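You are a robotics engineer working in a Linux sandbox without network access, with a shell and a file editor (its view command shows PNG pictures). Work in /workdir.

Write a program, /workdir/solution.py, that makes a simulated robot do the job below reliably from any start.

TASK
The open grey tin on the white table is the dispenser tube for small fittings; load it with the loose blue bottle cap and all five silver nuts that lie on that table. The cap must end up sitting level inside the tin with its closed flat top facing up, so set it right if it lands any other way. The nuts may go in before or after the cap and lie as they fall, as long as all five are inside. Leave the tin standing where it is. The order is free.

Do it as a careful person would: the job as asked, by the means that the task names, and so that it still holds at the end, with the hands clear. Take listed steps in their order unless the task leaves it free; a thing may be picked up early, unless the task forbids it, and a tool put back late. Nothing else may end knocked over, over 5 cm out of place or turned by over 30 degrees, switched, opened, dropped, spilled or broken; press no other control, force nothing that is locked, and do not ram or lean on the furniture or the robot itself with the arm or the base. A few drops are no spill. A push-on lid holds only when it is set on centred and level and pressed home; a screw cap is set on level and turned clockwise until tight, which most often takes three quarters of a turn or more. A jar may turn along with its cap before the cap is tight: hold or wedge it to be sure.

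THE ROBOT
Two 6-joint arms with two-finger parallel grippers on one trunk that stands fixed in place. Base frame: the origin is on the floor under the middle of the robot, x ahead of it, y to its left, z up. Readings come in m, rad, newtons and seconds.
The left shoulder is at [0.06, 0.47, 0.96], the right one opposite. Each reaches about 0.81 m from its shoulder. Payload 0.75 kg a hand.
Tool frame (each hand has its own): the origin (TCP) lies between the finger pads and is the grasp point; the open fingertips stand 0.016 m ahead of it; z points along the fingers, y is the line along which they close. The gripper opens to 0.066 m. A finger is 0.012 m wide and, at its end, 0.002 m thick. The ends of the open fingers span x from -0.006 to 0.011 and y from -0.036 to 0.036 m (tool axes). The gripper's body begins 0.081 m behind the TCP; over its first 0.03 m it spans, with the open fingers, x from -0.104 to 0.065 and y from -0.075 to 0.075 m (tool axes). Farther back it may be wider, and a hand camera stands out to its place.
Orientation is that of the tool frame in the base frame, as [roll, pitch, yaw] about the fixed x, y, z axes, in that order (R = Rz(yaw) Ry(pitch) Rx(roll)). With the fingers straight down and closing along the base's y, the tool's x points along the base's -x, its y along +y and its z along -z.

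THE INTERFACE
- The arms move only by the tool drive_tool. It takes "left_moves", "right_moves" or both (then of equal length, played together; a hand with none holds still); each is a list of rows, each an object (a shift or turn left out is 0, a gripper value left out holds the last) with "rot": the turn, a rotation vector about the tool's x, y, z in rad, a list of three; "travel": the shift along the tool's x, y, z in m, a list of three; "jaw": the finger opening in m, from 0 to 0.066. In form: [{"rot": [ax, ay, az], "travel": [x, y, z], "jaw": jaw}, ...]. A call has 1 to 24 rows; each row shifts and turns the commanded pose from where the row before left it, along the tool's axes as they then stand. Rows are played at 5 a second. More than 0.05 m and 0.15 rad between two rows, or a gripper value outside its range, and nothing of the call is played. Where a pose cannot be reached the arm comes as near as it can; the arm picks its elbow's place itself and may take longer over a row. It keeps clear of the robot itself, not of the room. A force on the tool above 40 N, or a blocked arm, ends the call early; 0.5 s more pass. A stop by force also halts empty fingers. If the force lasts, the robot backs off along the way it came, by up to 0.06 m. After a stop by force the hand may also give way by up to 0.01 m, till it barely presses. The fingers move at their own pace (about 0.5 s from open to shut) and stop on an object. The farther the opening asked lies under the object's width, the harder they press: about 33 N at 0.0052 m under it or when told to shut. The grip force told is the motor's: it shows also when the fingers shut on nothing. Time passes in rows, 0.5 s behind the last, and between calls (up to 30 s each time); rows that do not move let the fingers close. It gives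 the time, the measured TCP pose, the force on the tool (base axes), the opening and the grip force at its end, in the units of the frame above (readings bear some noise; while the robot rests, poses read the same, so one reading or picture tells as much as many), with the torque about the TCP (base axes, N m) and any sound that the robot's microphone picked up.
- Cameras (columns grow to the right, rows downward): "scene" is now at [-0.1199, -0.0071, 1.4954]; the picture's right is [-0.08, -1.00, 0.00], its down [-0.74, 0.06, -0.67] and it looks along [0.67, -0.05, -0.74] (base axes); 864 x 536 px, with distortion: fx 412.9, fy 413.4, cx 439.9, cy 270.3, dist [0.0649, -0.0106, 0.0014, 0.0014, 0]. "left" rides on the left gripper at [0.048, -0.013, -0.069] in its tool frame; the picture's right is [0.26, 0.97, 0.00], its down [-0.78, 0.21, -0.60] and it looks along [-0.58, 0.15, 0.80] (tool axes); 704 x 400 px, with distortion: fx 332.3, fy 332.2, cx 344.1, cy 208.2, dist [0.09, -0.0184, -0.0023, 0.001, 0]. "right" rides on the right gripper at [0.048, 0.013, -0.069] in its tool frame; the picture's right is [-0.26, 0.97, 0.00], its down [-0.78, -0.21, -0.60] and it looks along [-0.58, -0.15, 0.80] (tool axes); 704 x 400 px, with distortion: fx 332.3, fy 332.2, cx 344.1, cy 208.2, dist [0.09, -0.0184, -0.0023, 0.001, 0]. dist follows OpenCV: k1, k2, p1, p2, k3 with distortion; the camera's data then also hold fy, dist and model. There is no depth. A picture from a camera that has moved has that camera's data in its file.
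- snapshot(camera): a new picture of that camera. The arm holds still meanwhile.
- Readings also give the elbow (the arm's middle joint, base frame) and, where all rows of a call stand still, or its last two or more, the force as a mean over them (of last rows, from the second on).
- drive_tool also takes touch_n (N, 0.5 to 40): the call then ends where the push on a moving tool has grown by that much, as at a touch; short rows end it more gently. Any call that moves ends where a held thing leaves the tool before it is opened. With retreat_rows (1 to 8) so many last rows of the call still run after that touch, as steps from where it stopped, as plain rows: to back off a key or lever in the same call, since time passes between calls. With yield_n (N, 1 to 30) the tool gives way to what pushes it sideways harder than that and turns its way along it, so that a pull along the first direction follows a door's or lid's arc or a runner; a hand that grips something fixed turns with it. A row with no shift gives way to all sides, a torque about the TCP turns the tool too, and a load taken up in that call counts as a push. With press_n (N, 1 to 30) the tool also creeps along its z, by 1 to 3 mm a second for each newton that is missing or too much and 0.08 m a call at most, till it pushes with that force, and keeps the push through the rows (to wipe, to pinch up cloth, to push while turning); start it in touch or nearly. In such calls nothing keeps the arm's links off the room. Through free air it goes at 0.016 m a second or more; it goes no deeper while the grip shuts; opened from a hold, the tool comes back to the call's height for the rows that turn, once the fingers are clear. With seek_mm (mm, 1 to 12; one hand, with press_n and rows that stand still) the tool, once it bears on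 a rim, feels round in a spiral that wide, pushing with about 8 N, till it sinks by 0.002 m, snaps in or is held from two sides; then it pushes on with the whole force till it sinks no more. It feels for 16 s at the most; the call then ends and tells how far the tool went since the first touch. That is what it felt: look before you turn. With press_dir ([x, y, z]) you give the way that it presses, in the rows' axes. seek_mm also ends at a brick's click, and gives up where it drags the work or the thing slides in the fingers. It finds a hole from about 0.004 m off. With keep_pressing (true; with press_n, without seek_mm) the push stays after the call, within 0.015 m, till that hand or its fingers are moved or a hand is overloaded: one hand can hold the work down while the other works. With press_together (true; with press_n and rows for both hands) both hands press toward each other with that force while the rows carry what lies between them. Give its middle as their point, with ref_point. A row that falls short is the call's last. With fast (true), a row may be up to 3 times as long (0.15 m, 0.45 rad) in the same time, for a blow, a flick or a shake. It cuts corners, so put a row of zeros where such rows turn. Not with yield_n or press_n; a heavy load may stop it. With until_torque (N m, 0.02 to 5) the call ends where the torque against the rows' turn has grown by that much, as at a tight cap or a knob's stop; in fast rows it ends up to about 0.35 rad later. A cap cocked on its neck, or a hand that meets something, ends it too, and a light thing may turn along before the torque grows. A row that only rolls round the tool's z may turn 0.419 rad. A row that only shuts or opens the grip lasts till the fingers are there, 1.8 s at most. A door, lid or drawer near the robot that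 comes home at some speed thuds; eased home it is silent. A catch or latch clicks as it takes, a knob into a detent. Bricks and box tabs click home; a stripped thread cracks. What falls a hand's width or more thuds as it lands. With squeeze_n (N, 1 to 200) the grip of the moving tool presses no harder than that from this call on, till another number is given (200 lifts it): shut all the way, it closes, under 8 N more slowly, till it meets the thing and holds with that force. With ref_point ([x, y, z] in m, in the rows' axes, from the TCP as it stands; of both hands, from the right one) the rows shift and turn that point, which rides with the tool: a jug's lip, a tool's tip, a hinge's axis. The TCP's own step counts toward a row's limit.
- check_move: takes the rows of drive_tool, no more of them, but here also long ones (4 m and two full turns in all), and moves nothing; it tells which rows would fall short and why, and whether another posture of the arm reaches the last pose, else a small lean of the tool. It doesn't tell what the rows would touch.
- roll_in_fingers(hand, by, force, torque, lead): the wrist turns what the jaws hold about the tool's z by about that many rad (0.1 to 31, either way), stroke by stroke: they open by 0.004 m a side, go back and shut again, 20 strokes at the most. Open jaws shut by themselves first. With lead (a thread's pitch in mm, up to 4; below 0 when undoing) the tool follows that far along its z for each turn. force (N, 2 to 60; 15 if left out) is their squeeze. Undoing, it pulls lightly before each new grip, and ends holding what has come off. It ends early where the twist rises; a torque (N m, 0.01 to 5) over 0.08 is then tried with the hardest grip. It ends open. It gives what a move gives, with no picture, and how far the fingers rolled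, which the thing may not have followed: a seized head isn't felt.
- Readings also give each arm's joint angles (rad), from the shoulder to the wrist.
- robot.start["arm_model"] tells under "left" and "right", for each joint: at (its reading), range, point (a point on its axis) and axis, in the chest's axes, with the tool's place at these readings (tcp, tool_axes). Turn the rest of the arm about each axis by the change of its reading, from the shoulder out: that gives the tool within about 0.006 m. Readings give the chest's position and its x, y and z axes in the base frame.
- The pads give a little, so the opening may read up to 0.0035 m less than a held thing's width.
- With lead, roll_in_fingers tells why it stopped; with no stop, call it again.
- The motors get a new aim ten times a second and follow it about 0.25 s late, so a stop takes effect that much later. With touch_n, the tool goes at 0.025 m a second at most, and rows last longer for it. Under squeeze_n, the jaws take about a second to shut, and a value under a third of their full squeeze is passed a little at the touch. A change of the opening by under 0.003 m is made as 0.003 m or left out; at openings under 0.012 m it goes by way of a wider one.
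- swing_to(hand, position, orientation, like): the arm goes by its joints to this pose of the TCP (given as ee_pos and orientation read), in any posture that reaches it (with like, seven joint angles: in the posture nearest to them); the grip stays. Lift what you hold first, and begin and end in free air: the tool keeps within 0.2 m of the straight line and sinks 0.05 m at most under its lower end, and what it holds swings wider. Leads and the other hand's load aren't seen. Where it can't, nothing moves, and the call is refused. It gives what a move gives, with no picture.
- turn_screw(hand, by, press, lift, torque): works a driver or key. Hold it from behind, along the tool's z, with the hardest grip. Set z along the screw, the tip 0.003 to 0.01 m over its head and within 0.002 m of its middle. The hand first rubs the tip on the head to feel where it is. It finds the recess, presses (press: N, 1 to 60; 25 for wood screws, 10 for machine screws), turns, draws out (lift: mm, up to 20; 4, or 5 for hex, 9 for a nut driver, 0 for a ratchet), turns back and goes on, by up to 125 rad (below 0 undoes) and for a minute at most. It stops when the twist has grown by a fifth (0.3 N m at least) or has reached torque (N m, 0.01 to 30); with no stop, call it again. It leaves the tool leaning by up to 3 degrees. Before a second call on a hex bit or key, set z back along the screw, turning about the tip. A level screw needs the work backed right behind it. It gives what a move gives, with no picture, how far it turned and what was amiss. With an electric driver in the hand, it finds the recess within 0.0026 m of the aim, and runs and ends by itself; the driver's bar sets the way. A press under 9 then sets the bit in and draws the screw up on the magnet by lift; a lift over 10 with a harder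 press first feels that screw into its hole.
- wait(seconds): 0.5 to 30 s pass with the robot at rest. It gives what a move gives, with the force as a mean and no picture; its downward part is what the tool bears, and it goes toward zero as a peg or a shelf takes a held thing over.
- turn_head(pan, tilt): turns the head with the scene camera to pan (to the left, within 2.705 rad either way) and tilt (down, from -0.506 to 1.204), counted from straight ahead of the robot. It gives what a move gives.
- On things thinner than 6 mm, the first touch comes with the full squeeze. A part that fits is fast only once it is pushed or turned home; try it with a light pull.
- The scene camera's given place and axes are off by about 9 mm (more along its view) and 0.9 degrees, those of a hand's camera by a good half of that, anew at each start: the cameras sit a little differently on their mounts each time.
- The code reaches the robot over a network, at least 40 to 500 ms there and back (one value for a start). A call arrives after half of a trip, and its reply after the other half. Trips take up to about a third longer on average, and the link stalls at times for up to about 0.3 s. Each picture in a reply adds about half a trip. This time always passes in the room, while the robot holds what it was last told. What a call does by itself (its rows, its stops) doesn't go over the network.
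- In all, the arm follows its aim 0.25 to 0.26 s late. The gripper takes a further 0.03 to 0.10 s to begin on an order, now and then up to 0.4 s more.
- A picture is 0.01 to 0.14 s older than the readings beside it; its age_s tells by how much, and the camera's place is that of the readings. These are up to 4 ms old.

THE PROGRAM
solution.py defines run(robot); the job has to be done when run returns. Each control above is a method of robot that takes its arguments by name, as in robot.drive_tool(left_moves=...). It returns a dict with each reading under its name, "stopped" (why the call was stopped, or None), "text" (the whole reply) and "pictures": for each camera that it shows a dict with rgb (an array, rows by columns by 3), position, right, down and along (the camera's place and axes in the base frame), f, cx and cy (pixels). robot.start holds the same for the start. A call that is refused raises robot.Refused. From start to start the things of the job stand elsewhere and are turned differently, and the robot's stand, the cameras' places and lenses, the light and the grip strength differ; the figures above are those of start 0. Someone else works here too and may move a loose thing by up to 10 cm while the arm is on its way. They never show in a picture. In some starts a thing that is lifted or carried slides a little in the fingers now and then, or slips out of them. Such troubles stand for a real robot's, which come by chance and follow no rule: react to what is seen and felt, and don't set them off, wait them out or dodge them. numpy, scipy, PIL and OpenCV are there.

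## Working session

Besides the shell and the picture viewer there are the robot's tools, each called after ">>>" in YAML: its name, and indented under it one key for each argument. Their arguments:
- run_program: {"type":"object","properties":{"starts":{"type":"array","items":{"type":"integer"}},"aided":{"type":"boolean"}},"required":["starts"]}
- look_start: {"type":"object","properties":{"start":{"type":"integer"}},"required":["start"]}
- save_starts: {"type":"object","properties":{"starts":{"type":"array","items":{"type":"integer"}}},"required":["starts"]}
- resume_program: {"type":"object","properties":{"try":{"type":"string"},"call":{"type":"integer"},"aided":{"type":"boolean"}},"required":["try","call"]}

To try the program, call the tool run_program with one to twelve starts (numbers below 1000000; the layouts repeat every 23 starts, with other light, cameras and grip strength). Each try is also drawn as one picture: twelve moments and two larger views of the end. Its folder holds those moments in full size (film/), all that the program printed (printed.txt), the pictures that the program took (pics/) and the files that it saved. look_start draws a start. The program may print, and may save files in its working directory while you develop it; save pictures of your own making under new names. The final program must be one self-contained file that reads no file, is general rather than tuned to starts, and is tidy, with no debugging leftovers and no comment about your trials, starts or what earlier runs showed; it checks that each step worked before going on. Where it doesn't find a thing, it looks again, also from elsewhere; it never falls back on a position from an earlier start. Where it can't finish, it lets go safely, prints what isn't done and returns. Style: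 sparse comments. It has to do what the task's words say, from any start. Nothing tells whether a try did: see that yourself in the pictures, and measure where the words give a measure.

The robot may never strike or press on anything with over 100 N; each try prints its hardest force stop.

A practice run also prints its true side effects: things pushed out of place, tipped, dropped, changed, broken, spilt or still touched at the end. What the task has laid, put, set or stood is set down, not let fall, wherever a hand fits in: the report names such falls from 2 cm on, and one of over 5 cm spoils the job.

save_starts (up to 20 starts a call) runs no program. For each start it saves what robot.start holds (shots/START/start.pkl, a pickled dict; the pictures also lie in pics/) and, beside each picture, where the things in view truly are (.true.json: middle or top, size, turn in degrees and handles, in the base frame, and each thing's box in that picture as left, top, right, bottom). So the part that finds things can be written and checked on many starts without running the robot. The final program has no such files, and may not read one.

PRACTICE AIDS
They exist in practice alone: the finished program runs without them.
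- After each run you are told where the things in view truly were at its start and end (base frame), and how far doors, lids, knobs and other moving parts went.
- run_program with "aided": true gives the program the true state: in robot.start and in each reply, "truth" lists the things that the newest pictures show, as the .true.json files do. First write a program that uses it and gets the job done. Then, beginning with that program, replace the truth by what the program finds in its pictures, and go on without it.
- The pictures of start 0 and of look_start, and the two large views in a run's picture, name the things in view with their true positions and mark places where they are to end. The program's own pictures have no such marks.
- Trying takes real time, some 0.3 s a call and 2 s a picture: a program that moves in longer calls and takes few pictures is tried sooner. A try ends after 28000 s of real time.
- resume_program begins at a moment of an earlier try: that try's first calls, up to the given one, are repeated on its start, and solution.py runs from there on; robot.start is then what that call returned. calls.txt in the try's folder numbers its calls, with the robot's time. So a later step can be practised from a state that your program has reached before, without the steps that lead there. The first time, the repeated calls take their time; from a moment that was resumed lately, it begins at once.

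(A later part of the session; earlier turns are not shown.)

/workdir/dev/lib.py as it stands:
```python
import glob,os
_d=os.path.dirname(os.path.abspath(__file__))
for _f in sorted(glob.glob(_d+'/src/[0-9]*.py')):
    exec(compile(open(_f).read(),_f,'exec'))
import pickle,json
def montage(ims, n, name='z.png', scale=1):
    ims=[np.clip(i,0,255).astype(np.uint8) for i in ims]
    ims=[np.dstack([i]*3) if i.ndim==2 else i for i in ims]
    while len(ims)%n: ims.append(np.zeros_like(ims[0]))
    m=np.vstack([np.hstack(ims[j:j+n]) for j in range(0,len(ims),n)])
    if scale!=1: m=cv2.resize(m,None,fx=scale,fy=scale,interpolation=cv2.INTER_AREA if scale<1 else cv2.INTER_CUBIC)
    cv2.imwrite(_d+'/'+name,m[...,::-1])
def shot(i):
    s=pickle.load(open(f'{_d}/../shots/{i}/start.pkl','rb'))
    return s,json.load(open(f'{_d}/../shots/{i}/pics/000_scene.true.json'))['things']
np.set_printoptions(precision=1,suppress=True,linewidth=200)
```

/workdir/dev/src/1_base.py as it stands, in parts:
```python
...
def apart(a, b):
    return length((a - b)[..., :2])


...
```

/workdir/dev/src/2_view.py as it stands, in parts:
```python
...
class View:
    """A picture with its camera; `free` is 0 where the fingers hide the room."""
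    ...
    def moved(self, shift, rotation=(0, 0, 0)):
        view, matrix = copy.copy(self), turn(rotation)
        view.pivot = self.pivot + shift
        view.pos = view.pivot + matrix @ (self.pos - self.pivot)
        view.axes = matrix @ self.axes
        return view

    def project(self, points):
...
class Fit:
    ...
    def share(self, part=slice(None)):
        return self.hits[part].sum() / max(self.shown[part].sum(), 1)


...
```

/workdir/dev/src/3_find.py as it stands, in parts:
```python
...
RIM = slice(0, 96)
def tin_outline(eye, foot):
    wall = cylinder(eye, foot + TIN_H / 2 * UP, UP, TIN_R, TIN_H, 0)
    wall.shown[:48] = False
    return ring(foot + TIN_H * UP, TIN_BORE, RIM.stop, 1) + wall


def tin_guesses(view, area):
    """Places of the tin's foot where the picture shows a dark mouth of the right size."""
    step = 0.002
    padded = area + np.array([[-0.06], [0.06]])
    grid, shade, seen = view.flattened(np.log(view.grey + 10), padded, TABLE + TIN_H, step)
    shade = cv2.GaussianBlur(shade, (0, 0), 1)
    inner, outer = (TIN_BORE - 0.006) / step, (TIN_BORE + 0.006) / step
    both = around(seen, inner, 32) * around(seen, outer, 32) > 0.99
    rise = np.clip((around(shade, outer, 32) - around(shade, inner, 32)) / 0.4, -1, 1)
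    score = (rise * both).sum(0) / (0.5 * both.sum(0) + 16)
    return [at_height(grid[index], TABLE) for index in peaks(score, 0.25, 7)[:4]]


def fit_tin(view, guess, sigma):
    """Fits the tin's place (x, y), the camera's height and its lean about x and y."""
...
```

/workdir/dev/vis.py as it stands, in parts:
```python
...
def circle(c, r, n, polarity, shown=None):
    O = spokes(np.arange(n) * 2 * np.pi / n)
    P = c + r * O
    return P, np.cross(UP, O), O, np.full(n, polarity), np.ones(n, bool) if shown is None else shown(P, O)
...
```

```bash
cd /workdir; cat dev/kin.py; echo ------; cat dev/a3.py; echo ------; cat dev/a4.py; echo ------; cat dev/a5.py
```

```text
import numpy as np, pickle, time, os
from scipy.spatial.transform import Rotation as Rot
SH = {'left': np.array([.06, .47, .96]), 'right': np.array([.06, -.47, .96])}
def pose(r, h):
    return np.array(r[h+'_ee_pos']), Rot.from_euler('xyz', r[h+'_orientation']).as_matrix()
def rv(v): return Rot.from_rotvec(v).as_matrix()
def orient(yaw, tilt=0., taz=0.):
    return rv(tilt*np.array([np.sin(taz), -np.cos(taz), 0])) @ rv([0, 0, yaw]) @ np.diag([-1., 1, -1])
def azim(h, p): return np.arctan2(p[1]-SH[h][1], p[0]-SH[h][0])
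def reach(h, p, R): return np.linalg.norm(p - 0.2*R[:, 2] - SH[h])
def rows(p0, R0, p1, R1, jaw=None, step=0.04):
    v = Rot.from_matrix(R0.T @ R1).as_rotvec()
    n = max(1, int(np.ceil(max(np.linalg.norm(p1-p0)/step, np.linalg.norm(v)/0.14))))
    out = []; R = R0
    for i in range(n):
        d = dict(rot=list(v/n), travel=list(R.T @ (p1-p0)/n))
        if jaw is not None: d['jaw'] = jaw
        out.append(d); R = R @ rv(v/n)
    return out
class Bot:
    def __init__(s, robot):
        s.robot = robot; s.r = robot.start; s.log = []
    def go(s, h, p, R, jaw=None, n=2, **k):
        for i in range(n):
            p0, R0 = pose(s.r, h)
            rr = rows(p0, R0, np.array(p), R, jaw)
            s.r = s.robot.drive_tool(**{h+'_moves': rr}, **k)
            p1, R1 = pose(s.r, h)
            s.log.append(('move', h, rr, s.r))
            if 0: print(h, np.round(p,3), 'reach %.3f' % reach(h, np.array(p), R), 'err', np.round((p1-p)*1000, 1), np.round(np.degrees(Rot.from_matrix(R1 @ R.T).as_rotvec()), 2), s.r['stopped'], s.r[h+'_grip_width'], s.r[h+'_ft_force'], s.r[h+'_joint angles'])
    def snap(s, c):
        x = s.robot.snapshot(camera=c); s.log.append(('snap', c, s.r, x)); return x
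    def save(s): pickle.dump(s.log, open('log.pkl', 'wb'))
def fit_tilt(h, p, yaw, lim=0.585, t0=0):
    az = azim(h, p)
    for t in np.radians(np.arange(t0, 60, 1.)):
        R = orient(yaw, t, az)
        if reach(h, p, R) < lim: return R
------
from util import *
from vis import *
np.set_printoptions(precision=2,suppress=True,linewidth=200)
# shape: xB,zB,xC,zC,y0,t, ax,ay, dx,dy
S0=np.array([0.009,0.016,-0.002,0.016,0.0003,0.0015,0.21,0.41,0.37,0.1])
def finger_curves(S,jaw,n=12,L=0.03):
    parts=[]
    for s in (-1,1):
        m=np.array([1,s,1.]); o=np.array([0,jaw/2+S[4],0])
        B=np.array([S[0],0,S[1]]); C=np.array([S[2],0,S[3]]); A=B+[0,S[5],0]
        for p0,d,O in ((A,L*np.array([S[6],S[7],-1]),[1,0.5,0.5]),(B,C-B,[0,-1,0.3]),(C,L*np.array([-S[8],S[9],-1]),[-.3,-1,0])):
            f=np.linspace(0.12,0.88,n)[:,None]
            parts.append(((o+p0+f*d)*m,np.tile(unit(d*m),(n,1)),np.tile(O*m,(n,1)),np.ones(n),np.ones(n,bool)))
    return join(*parts)
data=[]
for i in range(40):
    s=pickle.load(open(f'../shots/{i}/start.pkl','rb'))
    for h in ('left','right'): data.append(((i,h),s['pictures'][h],s[h+'_grip_width']))
for c,r,s in pickle.load(open('../runs/004_start0/log.pkl','rb')):
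    if c=='right' and r['right_grip_width']>0.02: data.append(((0,c),s['pictures'][c],r['right_grip_width']))
def nominal(h):
    s=1 if h=='right' else -1
    al=unit(np.array([-.5766,-.1525*s,.8027])); ri=unit(np.array([-.2557*s,.9668,0])); 
    return np.array([.0478,.0127*s,-.0694]),np.c_[ri,np.cross(al,ri),al]
def cam(v,h,x): c,A=nominal(h); return v.placed(c+x[:3],turn(x[3:6])@A)
S=S0.copy(); X={}
for rnd in range(5):
    obs=[]
    for key,pic,jaw in data:
        v=View(pic); h=key[1]; cv=finger_curves(S,jaw)
        img=40*np.log(v.grey+10)
        if key not in X or (rnd in (1,2) and jaw>0.06):
            g=np.arange(-0.015,0.0151,0.001); c,A=nominal(h); w=v.placed(c,A)
            D=np.stack(np.meshgrid(g,g,g[::2]),-1).reshape(-1,3)@A.T
            P,T,O=[a[::3] for a in cv[:3]]; uv=w.project(P); t=unit(w.project(P+1e-4*T)-uv); n=np.c_[t[:,1],-t[:,0]]; n*=np.sign(((w.project(P+1e-4*O)-uv)*n).sum(1))[:,None]
            U=w.project(P[None]-D[:,None]); b=cv2.GaussianBlur(img,(0,0),2)
            sc=np.clip(sample(b,U+4*n)-sample(b,U-4*n),-10,25).sum(1)
            X[key]=np.r_[D[sc.argmax()],0,0,0]
        x,good,shown,sd,res,uv=trace(img,lambda x:(cam(v,h,x),*cv),np.zeros(6),np.array([.005]*3+[.008]*3),(6,4,3),X[key],floor=2)
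        w=cam(v,h,x); P,T,O=cv[:3]; uv=w.project(P); t=unit(w.project(P+1e-4*T)-uv); n=np.c_[t[:,1],-t[:,0]]; n*=np.sign(((w.project(P+1e-4*O)-uv)*n).sum(1))[:,None]
        s=np.arange(-6,6.01,.25); prof=sample(v.grey,uv[:,None]+s[:,None]*n[:,None]); sl=prof[:,8:]-prof[:,:-8]; s=s[4:-4]; b=sl.argmax(1); st=sl.max(1)
        near=(abs(s-s[b,None])<=1.5)*np.maximum(sl-.6*st[:,None],0)+1e-9
        gap=(near*s).sum(1)/near.sum(1); X[key]=x
        v.rgb=v.grey=v.free=None
        obs.append((key,v,jaw,uv+gap[:,None]*n,n,st>20))
    keys=list(X)
    def f(z):
        S=z[:10]; e=[]
        for key,v,jaw,E,n,ok in obs:
            k=keys.index(key); w=cam(v,key[1],z[10+6*k:16+6*k]); P,T=finger_curves(S,jaw)[:2]
            uv=w.project(P); t=unit(w.project(P+1e-4*T)-uv); d=E-uv
            r=(d[:,0]*t[:,1]-d[:,1]*t[:,0])*ok/0.4
            e.append(r)
        e.append((z[10:].reshape(-1,6)/np.array([.005]*3+[.006]*3)).ravel()); e.append((S-S0)/np.array([.002]*4+[.001,.00001]+[.1]*4))
        return np.concatenate(e)
    z=np.r_[S,np.concatenate([X[k] for k in keys])]
    from scipy.sparse import lil_matrix
    N=len(f(z)); sp=lil_matrix((N,len(z))); sp[:,:10]=1
    for j,o in enumerate(obs): k=keys.index(o[0]); sp[72*j:72*j+72,10+6*k:16+6*k]=1
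    for j in range(len(z)-10): sp[72*len(obs)+j,10+j]=1
    from scipy.optimize._numdiff import approx_derivative
    for it in range(6):
        J=approx_derivative(f,z,method='2-point',sparsity=sp,abs_step=1e-7).toarray(); e=f(z); W=np.ones(N); W[:72*len(obs)]=1/(1+(e[:72*len(obs)]/3)**2); z=z-np.linalg.solve(J.T@(W[:,None]*J),J.T@(W*e))
    S=z[:10]; Z=z[10:].reshape(-1,6)
    for k,x in zip(keys,Z): X[k]=x
    print(S[:6]*1000,S[6:],'rms',np.sqrt(np.mean(f(z)**2))*.4)
    print(np.sqrt(np.diag(np.linalg.inv(J.T@J)))[:10]*1000)
print('mean',Z.mean(0)*1000,'sd',Z.std(0)*1000,'max',abs(Z).max(0)*1000)
for k in [(0,'left'),(0,'right'),(3,'left'),(3,'right'),(9,'left'),(9,'right')]: print(k,X[k][:3]*1000,np.degrees(X[k][3:]))
e=f(z)[:72*len(obs)].reshape(-1,72)*.4; print(np.median(abs(e),1)); print(np.median(e[:80:2],0))
pickle.dump((S,X),open('a3.pkl','wb'))
ims=[]
for key,pic,jaw in [data[k] for k in (2,3,5,19,81,82)]:
    v=View(pic); w=cam(v,key[1],X[key]); P=finger_curves(S,jaw)[0]; uv=w.project(P)
    for k in (12,48):
        c=np.round(uv[k:k+12].mean(0)); im=cv2.resize(cv2.getRectSubPix((255*(v.rgb/255)**.6).astype(np.uint8),(71,71),tuple(c)),None,fx=4,fy=4,interpolation=cv2.INTER_CUBIC)
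        for u in uv: cv2.circle(im,tuple(int(round(a)) for a in (u-c+35.5)*4-.5),1,(255,0,0),-1)
        ims.append(im)
montage(ims,6,'z.png')
------
from util import *
from kin import *
np.set_printoptions(precision=1,suppress=True,linewidth=200)
A,B,Lt=0.30594,0.3,0.2
def Rz(a): return rv([0,0,a])
def ik(h,p,R):
    v=p-Lt*R[:,2]-SH[h]; az=np.arctan2(v[1],v[0]); r=np.hypot(v[0],v[1]); D=np.linalg.norm(v); el=np.arctan2(v[2],r)
    up=el+np.arccos((A*A+D*D-B*B)/(2*A*D)); fo=el-np.arccos((B*B+D*D-A*A)/(2*B*D))
    F=Rz(az)@rv([0,-fo,0]); M=F.T@R@np.array([[0,0,1],[0,1,0],[-1,0,0.]]).T.T
    M=F.T@np.c_[R[:,2],R[:,1],-R[:,0]]
    a,b,c=Rot.from_matrix(M).as_euler('XYX')
    return np.array([az,np.pi/2-0.1974-up,up-fo+0.1974,a,b,c])
if __name__=='__main__':
 for st in (0,3,9):
  L=pickle.load(open(f'../runs/005_start{st}/log.pkl','rb'))
  for h in ('left','right'):
    p,R=pose(L[0][1],h); out=[]; qp=ik(h,p,R)
    for e in L:
        if e[0]=='move' and e[1]==h:
            for row in e[2]: p=p+R@row['travel']; R=R@rv(row['rot'])
            qm=ik(h,*pose(e[3],h)); qc=ik(h,p,R)
            out.append((qc-qm,qm-qp,e[3][h+'_ft_force'],qm-np.array(e[3][h+'_joint angles'])[[0,1,3,4,5,6]])); qp=qm
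    if st==0 and h=='right':
        for o in out: print('lag',o[0]*1000,'moved',o[1]*1000,o[2])
        print(o[3]*1000)
    lag=np.array([o[0] for o in out]); mv=np.array([o[1] for o in out])
    print(st,h,'f',np.array([(np.median(lag[mv[:,j]>.02,j])-np.median(lag[mv[:,j]<-.02,j]))/2 for j in (0,1,2,4,5)])*1000,'mid',np.array([(np.median(lag[mv[:,j]>.02,j])+np.median(lag[mv[:,j]<-.02,j]))/2 for j in (0,1,2,4,5)])*1000)
------
from a4 import *
import warnings; warnings.simplefilter('ignore')
def fk(h,q):
    up=np.pi/2-0.1974-q[1]; fo=up-(q[2]-0.1974)
    Z=Rz(q[0]); W=SH[h]+Z@np.array([A*np.cos(up)+B*np.cos(fo),0,A*np.sin(up)+B*np.sin(fo)])
    M=Z@rv([0,-fo,0])@Rot.from_euler('XYX',q[3:]).as_matrix()
    R=np.c_[-M[:,2],M[:,1],M[:,0]]
    return W+Lt*R[:,2],R
def jac(h,q):
    p,R=fk(h,q); J=np.zeros((6,6))
    for i in range(6):
        e=np.zeros(6); e[i]=1e-6; p2,R2=fk(h,q+e); J[:,i]=np.r_[p2-p,Rot.from_matrix(R2@R.T).as_rotvec()]/1e-6
    return J
if __name__=='__main__':
 for st in (0,3,9):
  L=pickle.load(open(f'../runs/005_start{st}/log.pkl','rb'))
  for h in ('left','right'):
    M=[e for e in L if e[0]=='move' and e[1]==h]
    qm=np.array([ik(h,*pose(e[3],h)) for e in M]); tau=np.array([jac(h,q).T@np.r_[e[3][h+'_ft_force'],e[3][h+'_moment']] for q,e in zip(qm,M)])
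    def lags(x):
        p,R=pose(L[0][1],h); p=p+x[:3]; R=rv(x[3:6])@R; out=[]
        for e in M:
            for row in e[2]: p=p+R@row['travel']; R=R@rv(row['rot'])
            out.append(np.nan_to_num(ik(h,p,R)))
        return np.array(out)-qm
    def f(x): return (lags(x)+tau*x[6:]/100).ravel()
    s=least_squares(f,np.zeros(12),loss='soft_l1',f_scale=0.003)
    print(st,h,s.x[:6]*1000,'comp',s.x[6:]*10,'res',np.std(s.fun.reshape(-1,6),0)*1000)
    if st==0 and h=='right':
        for a,b,c in zip(lags(s.x),tau,np.diff(np.vstack([qm[:1],qm]),axis=0)): print(a*1000,np.round(b,2).tolist(),c*1000)
```

```bash
cd /workdir/dev; cat > t2.py <<'E'
from lib import *
ims=[]
for i in range(40):
    s,T=shot(i); v=View(s['pictures']['scene'])
    tin=np.array([o for o in T if o['name']=='spares tin'][0]['centre'])
    G=tin_guesses(v,AREA)
    fits=[fit_tin(v,g,[.01,.01,.002,.003,.003]) for g in G]
    print(i,[(int(apart(g,tin)*1000),round(f.share(RIM),2),int(f.hits[RIM].sum()),int(f.hits.sum())) for g,f in zip(G,fits)])
    c=v.project(tin)
    ims.append(cv2.resize(cv2.getRectSubPix(v.rgb.astype(np.uint8),(100,100),tuple(map(float,c))),None,fx=1.6,fy=1.6))
montage(ims,10)
E
python t2.py
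```

```text
0 [(4, np.float64(1.0), 96, 120), (6, np.float64(1.0), 96, 121), (8, np.float64(1.0), 96, 121), (10, np.float64(1.0), 96, 121)]
1 [(12, np.float64(1.0), 96, 108), (11, np.float64(1.0), 96, 108), (12, np.float64(1.0), 96, 108), (12, np.float64(1.0), 96, 108)]
2 [(14, np.float64(0.54), 52, 81), (15, np.float64(0.54), 52, 81), (11, np.float64(0.54), 52, 81), (12, np.float64(0.54), 52, 81)]
3 [(6, np.float64(1.0), 96, 123), (6, np.float64(1.0), 96, 122), (6, np.float64(1.0), 96, 124), (4, np.float64(1.0), 96, 123)]
4 [(15, np.float64(1.0), 96, 134), (13, np.float64(1.0), 96, 134), (11, np.float64(1.0), 96, 134), (9, np.float64(1.0), 96, 134)]
5 [(4, np.float64(0.98), 94, 134), (393, np.float64(0.33), 32, 34), (385, np.float64(0.27), 26, 28), (376, np.float64(0.31), 30, 33)]
6 [(12, np.float64(1.0), 96, 120), (10, np.float64(1.0), 96, 121), (8, np.float64(1.0), 96, 121), (14, np.float64(1.0), 96, 121)]
7 [(9, np.float64(1.0), 96, 137), (10, np.float64(1.0), 96, 137), (10, np.float64(1.0), 96, 137), (11, np.float64(1.0), 96, 137)]
8 [(21, np.float64(0.98), 94, 135), (18, np.float64(0.98), 94, 135), (20, np.float64(0.98), 94, 135), (22, np.float64(0.98), 94, 135)]
9 [(1, np.float64(0.99), 95, 123), (551, np.float64(0.54), 52, 69), (431, np.float64(0.47), 45, 66), (355, np.float64(0.42), 40, 50)]
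10 [(24, np.float64(0.69), 66, 90), (23, np.float64(0.69), 66, 90), (22, np.float64(0.69), 66, 90), (21, np.float64(0.7), 67, 91)]
11 [(2, np.float64(1.0), 96, 135), (435, np.float64(0.27), 26, 27), (373, np.float64(0.39), 37, 38), (494, np.float64(0.48), 46, 49)]
12 [(15, np.float64(0.56), 54, 71), (16, np.float64(0.55), 53, 70), (18, np.float64(0.55), 53, 70), (13, np.float64(0.56), 54, 71)]
13 [(19, np.float64(0.43), 41, 73), (19, np.float64(0.43), 41, 73), (17, np.float64(0.44), 42, 73), (17, np.float64(0.45), 43, 74)]
14 [(26, np.float64(0.76), 73, 94), (24, np.float64(0.76), 73, 94), (24, np.float64(0.76), 73, 94), (24, np.float64(0.76), 73, 94)]
15 [(10, np.float64(1.0), 96, 121), (9, np.float64(1.0), 96, 121), (8, np.float64(1.0), 96, 121), (8, np.float64(1.0), 96, 121)]
16 [(14, np.float64(1.0), 96, 136), (15, np.float64(0.99), 95, 135), (16, np.float64(0.99), 95, 135), (17, np.float64(0.99), 95, 135)]
17 [(15, np.float64(1.0), 96, 124), (14, np.float64(1.0), 96, 124), (14, np.float64(1.0), 96, 124), (14, np.float64(1.0), 96, 124)]
18 [(15, np.float64(0.98), 94, 136), (364, np.float64(0.39), 37, 41), (446, np.float64(0.41), 39, 54), (763, np.float64(0.33), 32, 60)]
19 [(21, np.float64(1.0), 96, 124), (20, np.float64(1.0), 96, 124), (18, np.float64(1.0), 96, 124), (16, np.float64(1.0), 96, 124)]
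20 [(28, np.float64(0.97), 93, 119), (24, np.float64(0.97), 93, 119), (25, np.float64(0.97), 93, 119), (26, np.float64(0.97), 93, 119)]
21 [(8, np.float64(1.0), 96, 127), (7, np.float64(1.0), 96, 127), (10, np.float64(1.0), 96, 127), (8, np.float64(1.0), 96, 127)]
22 [(13, np.float64(1.0), 96, 134), (12, np.float64(1.0), 96, 134), (11, np.float64(1.0), 96, 134), (10, np.float64(1.0), 96, 134)]
23 [(20, np.float64(1.0), 96, 129), (18, np.float64(1.0), 96, 129), (16, np.float64(1.0), 96, 129), (14, np.float64(1.0), 96, 129)]
24 [(10, np.float64(1.0), 96, 122), (12, np.float64(1.0), 96, 122), (7, np.float64(1.0), 96, 122), (8, np.float64(1.0), 96, 122)]
25 [(12, np.float64(0.99), 95, 117), (659, np.float64(0.56), 54, 85), (687, np.float64(0.29), 28, 54), (401, np.float64(0.33), 32, 38)]
26 [(18, np.float64(0.59), 57, 77), (18, np.float64(0.6), 58, 78), (18, np.float64(0.6), 58, 79), (18, np.float64(0.61), 59, 80)]
27 [(22, np.float64(1.0), 96, 128), (21, np.float64(1.0), 96, 128), (19, np.float64(1.0), 96, 129), (18, np.float64(1.0), 96, 129)]
28 [(15, np.float64(1.0), 96, 127), (14, np.float64(1.0), 96, 127), (16, np.float64(1.0), 96, 127), (14, np.float64(1.0), 96, 127)]
29 [(4, np.float64(1.0), 96, 116), (6, np.float64(1.0), 96, 116), (8, np.float64(1.0), 96, 116), (2, np.float64(1.0), 96, 116)]
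30 [(17, np.float64(1.0), 96, 125), (16, np.float64(1.0), 96, 125), (16, np.float64(1.0), 96, 125), (16, np.float64(1.0), 96, 125)]
31 [(7, np.float64(1.0), 96, 128), (6, np.float64(1.0), 96, 129), (5, np.float64(1.0), 96, 129), (8, np.float64(1.0), 96, 129)]
32 [(7, np.float64(1.0), 96, 122), (11, np.float64(1.0), 96, 122), (9, np.float64(1.0), 96, 122), (7, np.float64(1.0), 96, 122)]
33 [(16, np.float64(0.98), 94, 123), (15, np.float64(0.98), 94, 123), (17, np.float64(0.98), 94, 123), (15, np.float64(0.98), 94, 123)]
34 [(24, np.float64(1.0), 96, 129), (25, np.float64(1.0), 96, 129), (25, np.float64(1.0), 96, 129), (26, np.float64(1.0), 96, 129)]
35 [(3, np.float64(1.0), 96, 130), (2, np.float64(1.0), 96, 130), (3, np.float64(1.0), 96, 130), (5, np.float64(1.0), 96, 130)]
36 [(5, np.float64(0.99), 95, 119), (429, np.float64(0.43), 41, 56), (442, np.float64(0.25), 24, 26), (325, np.float64(0.35), 34, 38)]
37 [(10, np.float64(0.95), 91, 101), (10, np.float64(0.95), 91, 101), (10, np.float64(0.95), 91, 101), (10, np.float64(0.95), 91, 101)]
38 [(13, np.float64(1.0), 96, 128), (14, np.float64(1.0), 96, 128), (12, np.float64(1.0), 96, 128), (11, np.float64(1.0), 96, 128)]
39 [(16, np.float64(1.0), 96, 120), (17, np.float64(1.0), 96, 120), (19, np.float64(1.0), 96, 120), (20, np.float64(1.0), 96, 120)]
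```

View /workdir/dev/z.png

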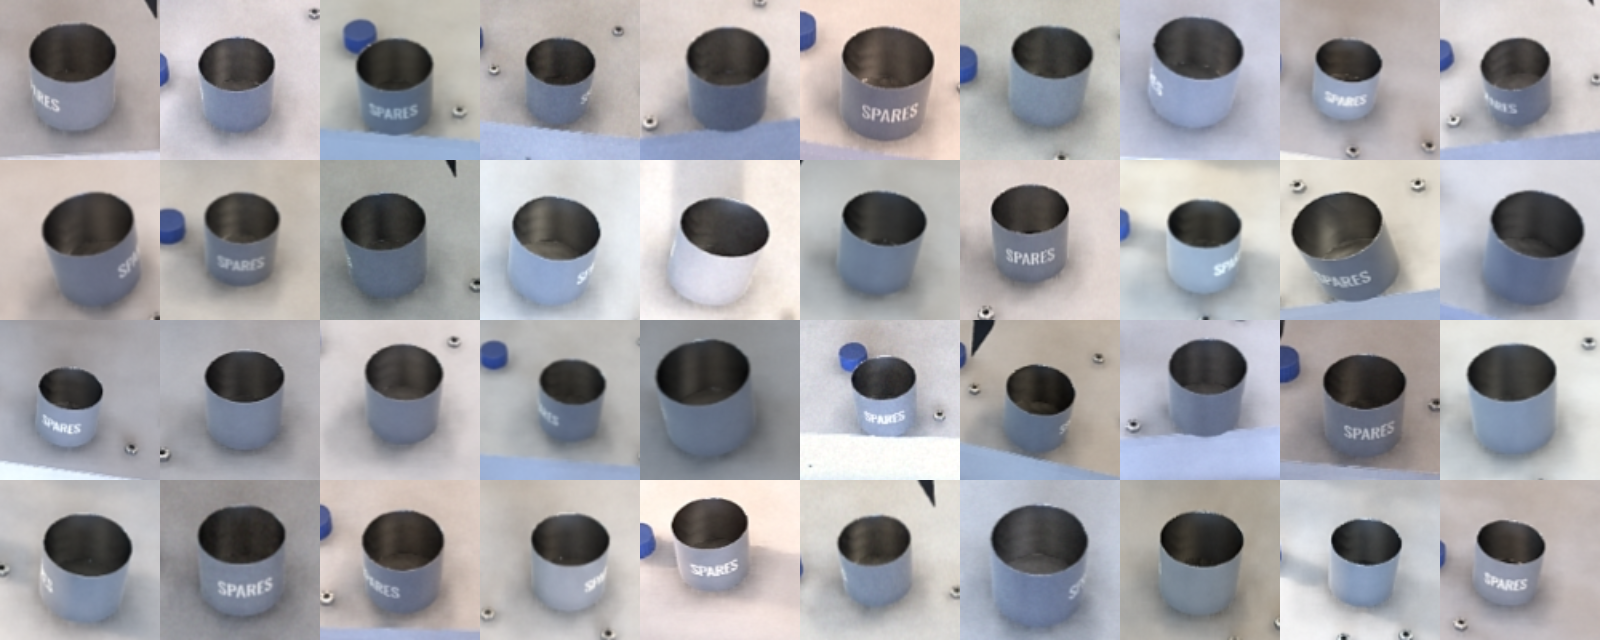

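```bash
cd /workdir/dev; sed -i 's|rise = np.clip((around(shade, outer, 32) - around(shade, inner, 32)) / 0.4, -1, 1)|rise = np.tanh((around(shade, outer, 32) - around(shade, inner, 32)) / 0.5)|' src/3_find.py
cat > t2.py <<'E'
from lib import *
ims=[]
for i in range(40):
    s,T=shot(i); v=View(s['pictures']['scene'])
    tin=np.array([o for o in T if o['name']=='spares tin'][0]['centre'])
    G=tin_guesses(v,AREA)
    fits=[fit_tin(v,g,[.01,.01,.015,.003,.003]) for g in G]
    print(i,[(int(apart(g,tin)*1000),float(round(f.share(RIM),2)),int(f.hits[RIM].sum()),int(f.hits.sum())) for g,f in zip(G,fits)],fits[0].x*1000)
    if i in (2,10,12,13,14,26):
        x=fits[0].x; seen=v.moved(x[2]*UP,[x[3],x[4],0]); o=tin_outline(seen.pos,G[0]+[x[0],x[1],0])
        c=np.round(v.project(tin)); im=cv2.resize(cv2.getRectSubPix(v.rgb.astype(np.uint8),(101,101),tuple(map(float,c))),None,fx=5,fy=5,interpolation=cv2.INTER_CUBIC)
        for u,h,sh in zip(seen.project(o.points),fits[0].hits,o.shown):
            if sh: cv2.circle(im,tuple(int(round(a)) for a in (u-c+50.5)*5-.5),1,(0,255,0) if h else (255,0,0),-1)
        ims.append(im)
montage(ims,3)
E
python t2.py
```

```text
0 [(7, 1.0, 96, 128), (474, 0.35, 34, 56), (566, 0.21, 20, 20), (315, 0.24, 23, 40)] [2.9 1.  2.7 0.1 0.9]
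1 [(10, 1.0, 96, 121), (400, 0.45, 43, 63), (339, 0.38, 36, 38), (363, 0.49, 47, 52)] [13.9 -1.  13.9 -0.7 -0.2]
2 [(12, 1.0, 96, 136), (567, 0.44, 42, 53), (492, 0.43, 41, 49), (372, 0.33, 32, 50)] [20.7  4.8 19.8 -0.1 -0.6]
3 [(2, 1.0, 96, 122), (393, 0.17, 16, 33), (404, 0.23, 22, 37), (441, 0.23, 22, 43)] [-0.4  0.5 -1.3 -0.1 -0.8]
4 [(11, 1.0, 96, 136), (521, 0.41, 39, 59), (374, 0.33, 32, 35), (495, 0.14, 13, 37)] [ 5.2  0.5  6.2  0.4 -0.9]
5 [(8, 0.98, 94, 133), (395, 0.25, 24, 26), (414, 0.28, 27, 29), (347, 0.3, 29, 38)] [-6.9  1.  -5.2 -0.8  0.1]
6 [(13, 1.0, 96, 121), (469, 0.41, 39, 57), (364, 0.26, 25, 34), (380, 0.22, 21, 37)] [-8.   0.2 -6.6  0.4 -0.3]
7 [(14, 1.0, 96, 138), (455, 0.35, 34, 40), (553, 0.44, 42, 52), (496, 0.31, 30, 39)] [-6.2  1.2 -5.  -0.2  0.7]
8 [(20, 0.99, 95, 136), (608, 0.29, 28, 29), (594, 0.44, 42, 65), (488, 0.56, 54, 71)] [ 7.5  0.4  5.5 -0.7  0.5]
9 [(3, 1.0, 96, 133), (555, 0.54, 52, 69), (433, 0.46, 44, 65), (351, 0.46, 44, 54)] [13.   0.3 16.  -0.5 -0.1]
10 [(22, 1.0, 96, 126), (424, 0.41, 39, 56), (467, 0.26, 25, 38), (301, 0.36, 35, 40)] [17.7 -1.8 16.6  0.4 -1. ]
11 [(2, 1.0, 96, 135), (435, 0.27, 26, 27), (494, 0.46, 44, 47), (489, 0.32, 31, 36)] [ 1.2  0.1  0.9  0.  -0.9]
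12 [(17, 0.99, 95, 124), (429, 0.42, 40, 48), (312, 0.29, 28, 28), (298, 0.38, 36, 39)] [21.2 -0.2 20.2 -0.5 -0.6]
13 [(19, 1.0, 96, 118), (373, 0.23, 22, 22), (301, 0.32, 31, 31), (324, 0.34, 33, 39)] [24.3  1.2 25.4 -0.4 -0.5]
14 [(24, 0.94, 90, 127), (367, 0.44, 42, 53), (464, 0.41, 39, 44), (561, 0.58, 56, 73)] [20.   1.5 15.8  0.5  0.4]
15 [(6, 1.0, 96, 120), (264, 0.42, 40, 47), (339, 0.33, 32, 36), (314, 0.39, 37, 38)] [10.3  0.8  8.4 -0.9 -0.6]
16 [(17, 1.0, 96, 138), (406, 0.34, 33, 43), (427, 0.38, 36, 56), (348, 0.38, 36, 38)] [-13.4   0.5 -11.4  -0.7   0.3]
17 [(11, 1.0, 96, 133), (494, 0.43, 41, 51), (299, 0.47, 45, 50), (474, 0.46, 44, 54)] [14.4  0.4 13.1  0.1  0.4]
18 [(16, 0.98, 94, 136), (448, 0.42, 40, 54), (763, 0.33, 32, 59), (561, 0.36, 35, 49)] [ 5.  -0.4  7.5 -0.1 -0.6]
19 [(14, 1.0, 96, 126), (338, 0.35, 34, 35), (403, 0.46, 44, 47), (336, 0.41, 39, 50)] [ 7.1 -0.6  8.6 -0.1 -1.2]
20 [(24, 1.0, 96, 129), (436, 0.46, 44, 59), (298, 0.41, 39, 47), (301, 0.25, 24, 28)] [13.7  0.3 11.9 -0.8  0.5]
21 [(5, 1.0, 96, 127), (396, 0.43, 41, 63), (410, 0.22, 21, 37), (437, 0.44, 42, 49)] [ 2.9  0.1  1.8 -0.4  0. ]
22 [(12, 1.0, 96, 135), (574, 0.25, 24, 28), (451, 0.49, 47, 67), (381, 0.28, 27, 46)] [ 3.3 -0.8  4.8  0.2  0.1]
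23 [(15, 1.0, 96, 128), (453, 0.51, 49, 62), (412, 0.43, 41, 44), (432, 0.35, 34, 42)] [ 9.6 -0.3  9.   0.1 -0.4]
24 [(13, 1.0, 96, 124), (425, 0.39, 37, 54), (504, 0.27, 26, 33), (556, 0.31, 30, 45)] [ 3.4  0.   3.6 -0.2  0.1]
25 [(10, 1.0, 96, 120), (661, 0.54, 52, 83), (687, 0.29, 28, 54), (400, 0.3, 29, 33)] [13.2  3.8 10.5  0.5 -0. ]
26 [(16, 1.0, 96, 121), (488, 0.57, 55, 62), (434, 0.57, 55, 70), (546, 0.28, 27, 30)] [19.   0.2 20.3 -0.4 -0.1]
27 [(21, 1.0, 96, 129), (558, 0.42, 40, 52), (447, 0.19, 18, 22), (412, 0.39, 37, 39)] [-2.8  0.9 -0.9  0.4  0.8]
28 [(10, 1.0, 96, 128), (432, 0.5, 48, 59), (373, 0.33, 32, 33), (348, 0.36, 35, 39)] [ 7.1  0.7  6.  -0.3 -1. ]
29 [(6, 1.0, 96, 116), (473, 0.39, 37, 50), (579, 0.43, 41, 68), (284, 0.44, 42, 45)] [ 0.8  0.2 -0.  -0.5 -0.6]
30 [(12, 1.0, 96, 128), (496, 0.42, 40, 51), (320, 0.41, 39, 40), (378, 0.28, 27, 34)] [ 7.2 -1.   7.8  0.4 -0.3]
31 [(4, 1.0, 96, 132), (451, 0.43, 41, 60), (348, 0.36, 35, 37), (397, 0.16, 15, 16)] [ 6.2  0.7  5.4 -0.7  0.7]
32 [(5, 1.0, 96, 123), (358, 0.24, 23, 25), (401, 0.52, 50, 63), (472, 0.46, 44, 52)] [ 0.6  0.7  1.1 -0.2 -0.7]
33 [(12, 1.0, 96, 124), (470, 0.45, 43, 54), (452, 0.47, 45, 58), (476, 0.48, 46, 49)] [ 5.5 -0.9  3.7  0.4  0.1]
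34 [(30, 1.0, 96, 127), (431, 0.42, 40, 64), (492, 0.26, 25, 37), (402, 0.41, 39, 41)] [-4.8 -1.  -3.5 -1.2  0.2]
35 [(4, 1.0, 96, 131), (440, 0.43, 41, 58), (356, 0.42, 40, 51), (380, 0.61, 59, 67)] [12.5 -0.3 11.6 -0.7 -0.3]
36 [(7, 1.0, 96, 118), (431, 0.43, 41, 56), (441, 0.25, 24, 26), (411, 0.23, 22, 22)] [ 8.3  0.6  7.7  0.1 -1.1]
37 [(8, 0.97, 93, 118), (389, 0.45, 43, 63), (391, 0.36, 35, 41), (461, 0.48, 46, 51)] [14.4  1.3 11.7 -0.2  0.2]
38 [(8, 1.0, 96, 128), (397, 0.45, 43, 61), (395, 0.29, 28, 50), (423, 0.38, 36, 50)] [-2.8  0.7 -3.2 -0.  -0.5]
39 [(18, 1.0, 96, 130), (551, 0.32, 31, 53), (522, 0.46, 44, 74), (379, 0.41, 39, 45)] [10.4  1.   8.2 -0.8  0.4]
```

View /workdir/dev/z.png

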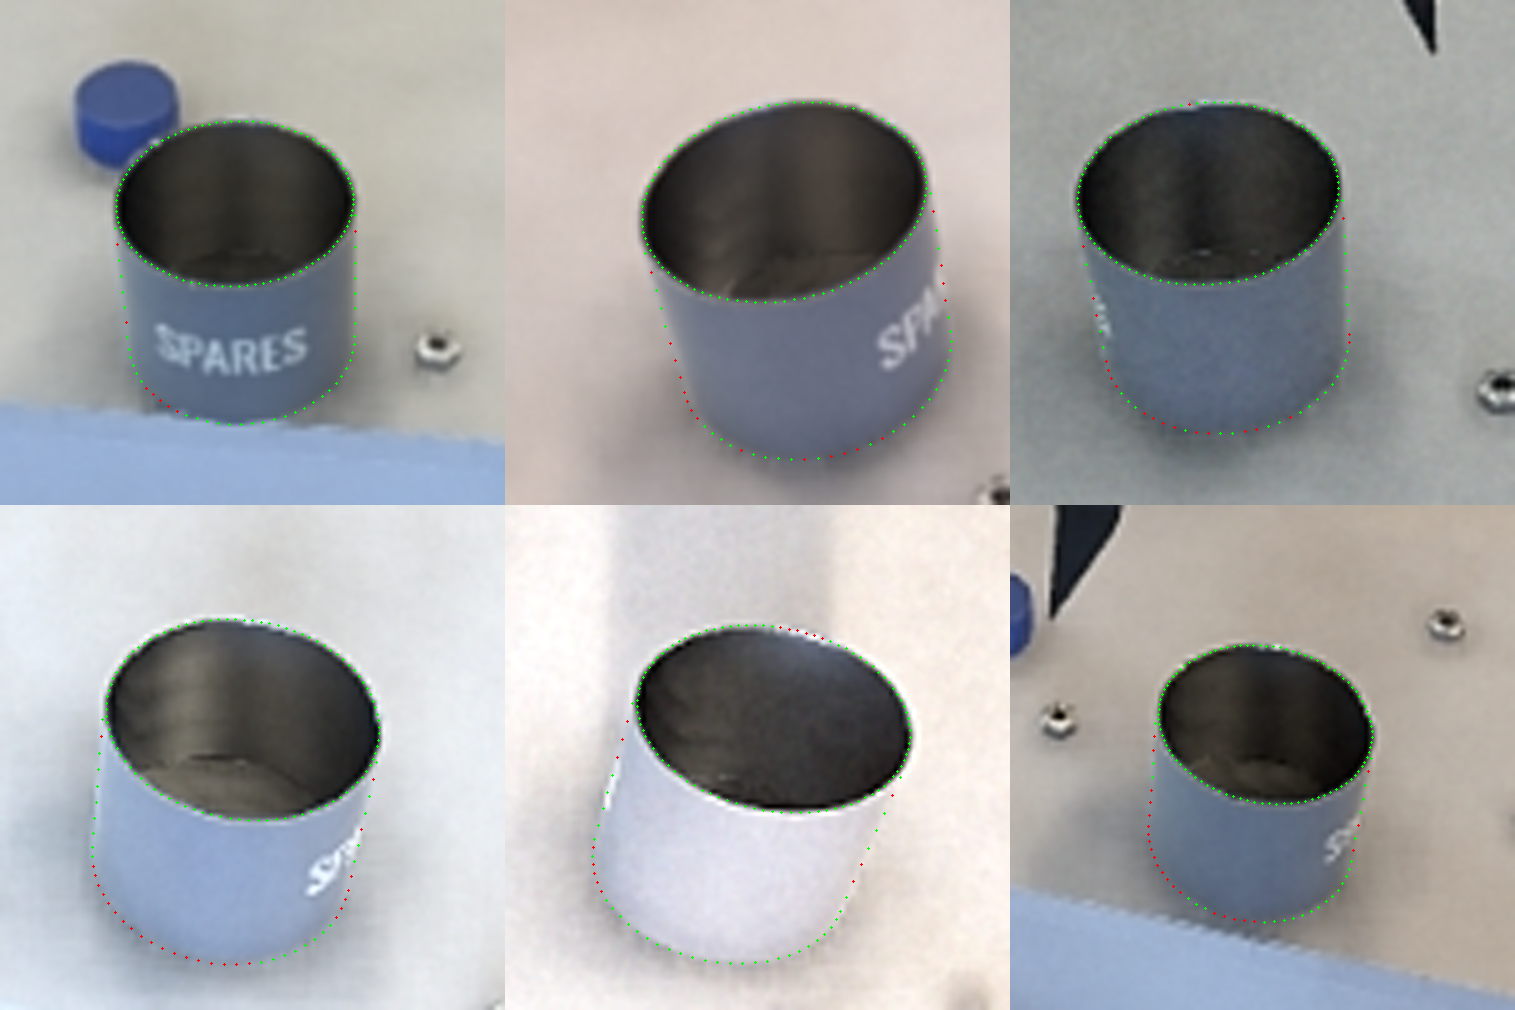

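```bash
cd /workdir/dev; cat a6.py | head -60; cat > t3.py <<'E'
from lib import *
ims=[]
for st in (0,3,9):
    L=pickle.load(open(f'../runs/005_start{st}/log.pkl','rb'))
    S=[e for e in L if e[0]=='snap' and e[1]!='scene']
    print(st,len(S),[e[1][0] for e in S])
    for e in S[:8]: ims.append(e[3]['pictures'][e[1]]['rgb'])
montage(ims,4,scale=0.6)
E
python t3.py
```

```text
from a5 import *
import re
h='right'; p0=np.array([.43,-.1694,.9996]); R0=orient(azim(h,p0))
qp=None
for l in open('../runs/006_start0/steps.txt'):
    if not l.startswith('cmd') or 'stopped' in l: break
    a=[np.array(x.split(),float) for x in re.findall(r'\[([^\]]*)\]',l)[:3]]
    qc=ik(h,p0+R0@a[0]/1000,R0); qm=ik(h,p0+R0@a[1]/1000,R0@rv(a[2]/1000))
    if qp is not None: print(a[0],'lag',((qc-qm)*1000)[[0,1,2,4]],'moved',((qm-qp)*1000)[[0,1,2,4]])
    qp=qm
0 24 ['l', 'l', 'l', 'l', 'l', 'l', 'l', 'l', 'l', 'l', 'l', 'l', 'r', 'r', 'r', 'r', 'r', 'r', 'r', 'r', 'r', 'r', 'r', 'r']
3 24 ['l', 'l', 'l', 'l', 'l', 'l', 'l', 'l', 'l', 'l', 'l', 'l', 'r', 'r', 'r', 'r', 'r', 'r', 'r', 'r', 'r', 'r', 'r', 'r']
9 24 ['l', 'l', 'l', 'l', 'l', 'l', 'l', 'l', 'l', 'l', 'l', 'l', 'r', 'r', 'r', 'r', 'r', 'r', 'r', 'r', 'r', 'r', 'r', 'r']
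```

View /workdir/dev/z.png

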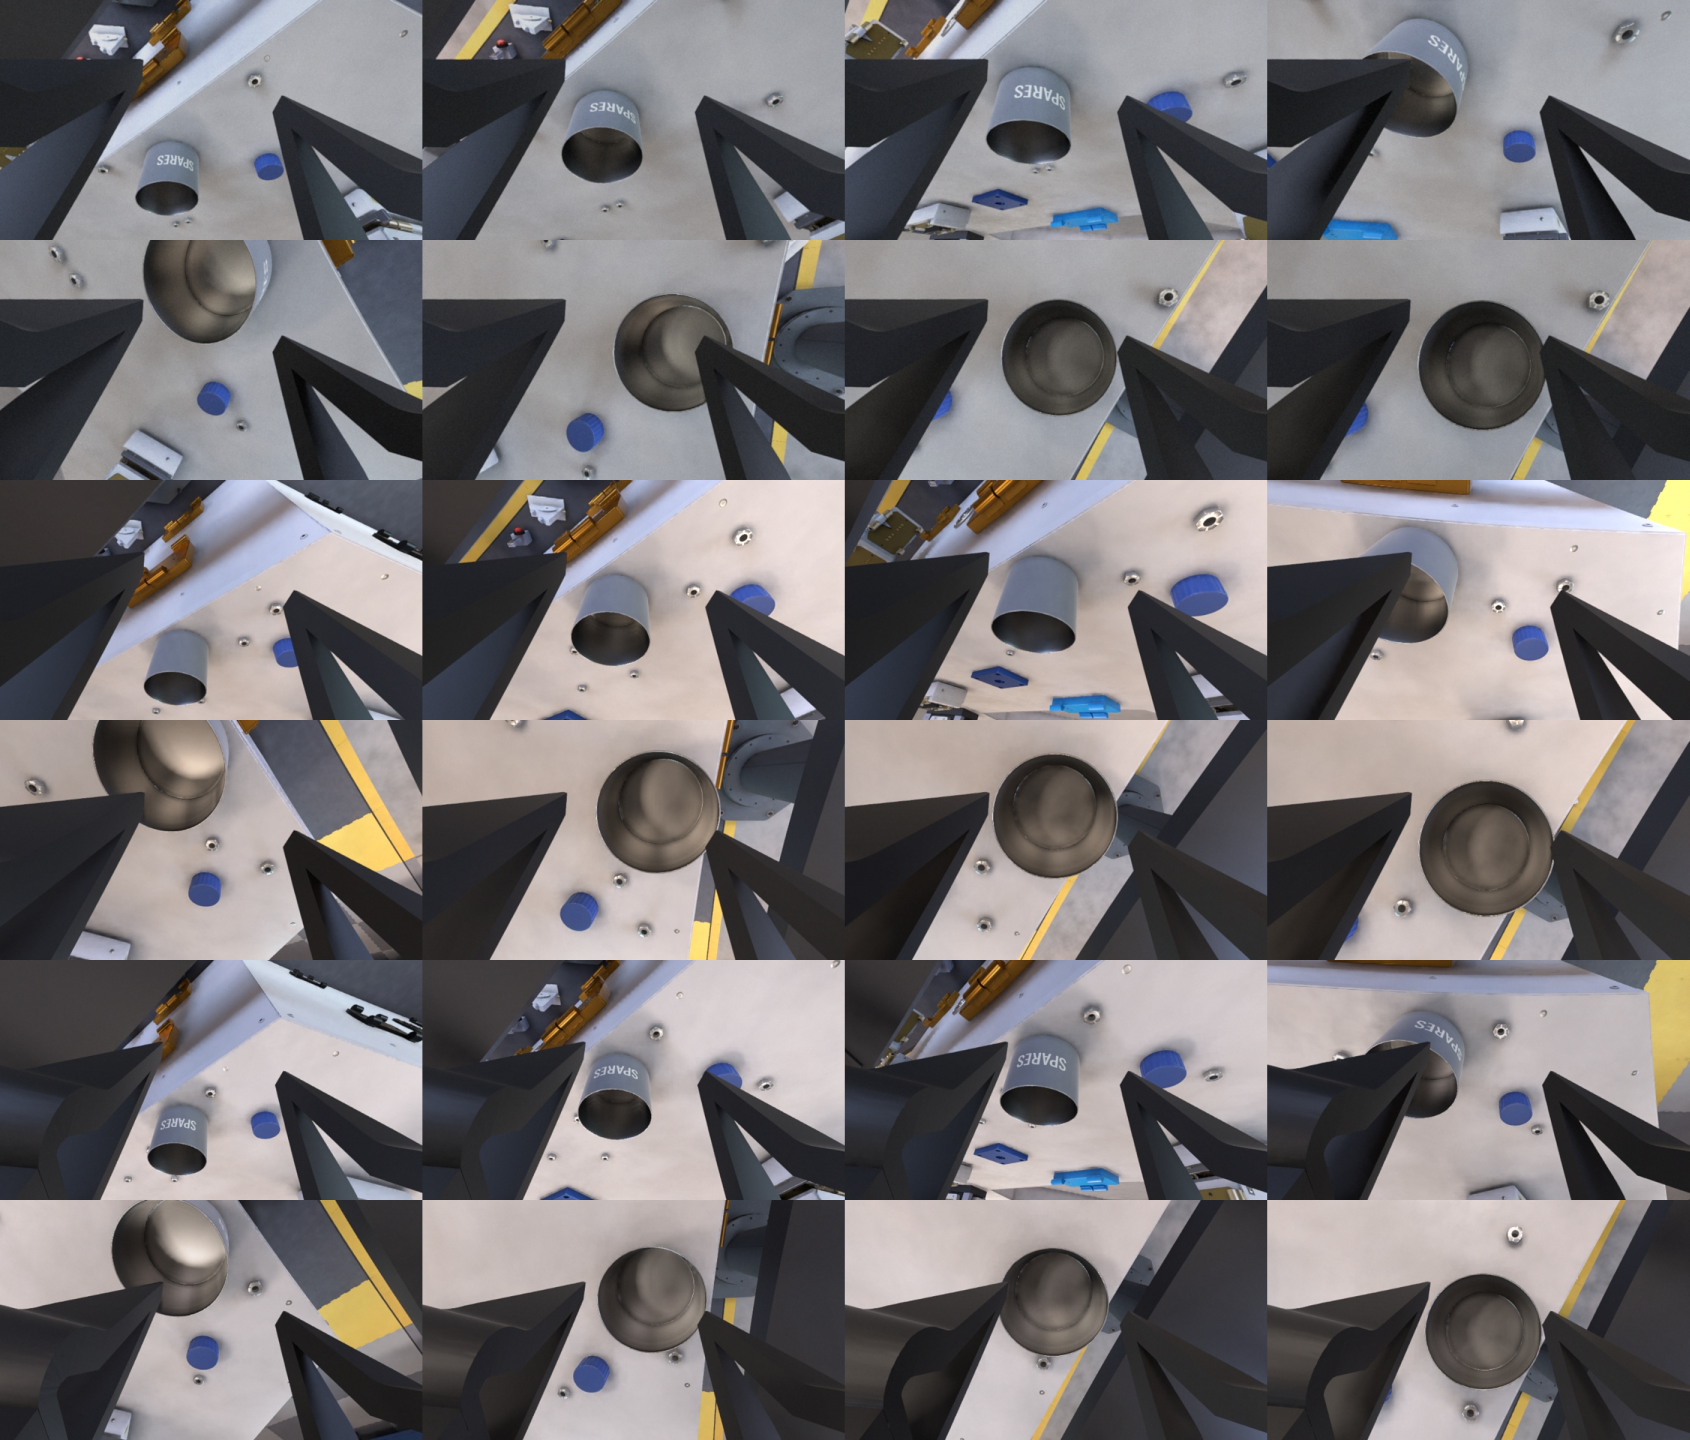

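```bash
cd /workdir/dev; python - <<'E'
from lib import *
s,T=shot(0)
np.set_printoptions(precision=3)
m=s['arm_model']['left']
print(m.keys() if isinstance(m,dict) else type(m))
print(m)
print([k for k in s])
print({k:v for k,v in s['pictures']['left'].items() if k!='rgb'})
print(T)
E
```

```text
dict_keys(['at', 'range', 'point', 'axis', 'slides', 'tcp', 'tool_axes'])
{'at': [0.00209, -0.307, 0.0, 1.46957, -0.00192, 1.98461, 0.00192], 'range': [[-3.05433, 3.05433], [-1.81514, 1.22173], [0.0, 0.0], [0.03491, 3.10669], [-3.05433, 3.05433], [-1.8326, 2.19911], [-3.05433, 3.05433]], 'point': [[0.06, 0.47, -0.0481], [0.06, 0.47, 0.0], [0.06, 0.47, 0.0], [0.0261, 0.4701, 0.304], [0.2097, 0.4697, 0.3834], [0.3014, 0.4695, 0.4231], [0.3008, 0.4697, 0.3183]], 'axis': [[0.0, 0.0, -1.0], [0.0021, 1.0, 0.0], [0.0, 0.0, 0.0], [0.0021, 1.0, 0.0], [-0.9178, 0.0019, -0.397], [0.0013, 1.0, 0.0018], [0.0056, -0.0018, 1.0]], 'slides': [False, False, False, False, False, False, False], 'tcp': [0.3004, 0.4699, 0.2233], 'tool_axes': [[-1.0, -0.0014, 0.0048], [-0.0014, 1.0, 0.0018], [-0.0049, 0.0018, -1.0]]}
['stopped', 'text', 'time', 'left_ee_pos', 'left_orientation', 'left_ft_force', 'left_moment', 'left_grip_width', 'left_grip_force', 'left_joint angles', 'left_elbow', 'right_ee_pos', 'right_orientation', 'right_ft_force', 'right_moment', 'right_grip_width', 'right_grip_force', 'right_joint angles', 'right_elbow', 'chest position', 'chest axes', 'head pan, tilt', 'pictures', 'arm_model']
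{'position': array([0.253, 0.457, 1.253]), 'right': array([-0.258,  0.966,  0.003]), 'down': array([0.778, 0.206, 0.594]), 'along': array([ 0.573,  0.156, -0.805]), 'f': 332.3, 'cx': 344.1, 'cy': 208.2, 'fy': 332.2, 'dist': array([ 0.09 , -0.018, -0.002,  0.001,  0.   ]), 'model': 'radial', 'age_s': 0.013}
[{'name': 'cap', 'centre': [0.53, 0.09, 0.933], 'size': [0.047, 0.047, 0.026], 'yaw': -90.0, 'tilt': 0, 'foot_top_z': [0.92, 0.946], 'box': [349, 209, 375, 234]}, {'name': 'nut', 'centre': [0.366, 0.164, 0.924], 'size': [0.019, 0.016, 0.008], 'yaw': 54.0, 'tilt': 0, 'foot_top_z': [0.92, 0.928], 'box': [313, 284, 324, 294]}, {'name': 'spares tin', 'centre': [0.404, -0.036, 0.96], 'size': [0.096, 0.096, 0.08], 'yaw': -149.0, 'tilt': 0, 'foot_top_z': [0.92, 1.0], 'box': [401, 218, 456, 285]}, {'name': 'nut', 'centre': [0.586, -0.17, 0.924], 'size': [0.019, 0.016, 0.008], 'yaw': 18.0, 'tilt': 0, 'foot_top_z': [0.92, 0.928], 'box': [481, 195, 488, 203]}, {'name': 'nut', 'centre': [0.334, -0.141, 0.924], 'size': [0.019, 0.016, 0.008], 'yaw': 179.0, 'tilt': 0, 'foot_top_z': [0.92, 0.928], 'box': [486, 284, 497, 296]}, {'name': 'nut', 'centre': [0.532, 0.16, 0.924], 'size': [0.019, 0.016, 0.008], 'yaw': -70.0, 'tilt': 0, 'foot_top_z': [0.92, 0.928], 'box': [323, 221, 334, 230]}, {'name': 'nut', 'centre': [0.577, -0.205, 0.924], 'size': [0.019, 0.016, 0.008], 'yaw': -99.0, 'tilt': 0, 'foot_top_z': [0.92, 0.928], 'box': [495, 197, 505, 205]}]
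```

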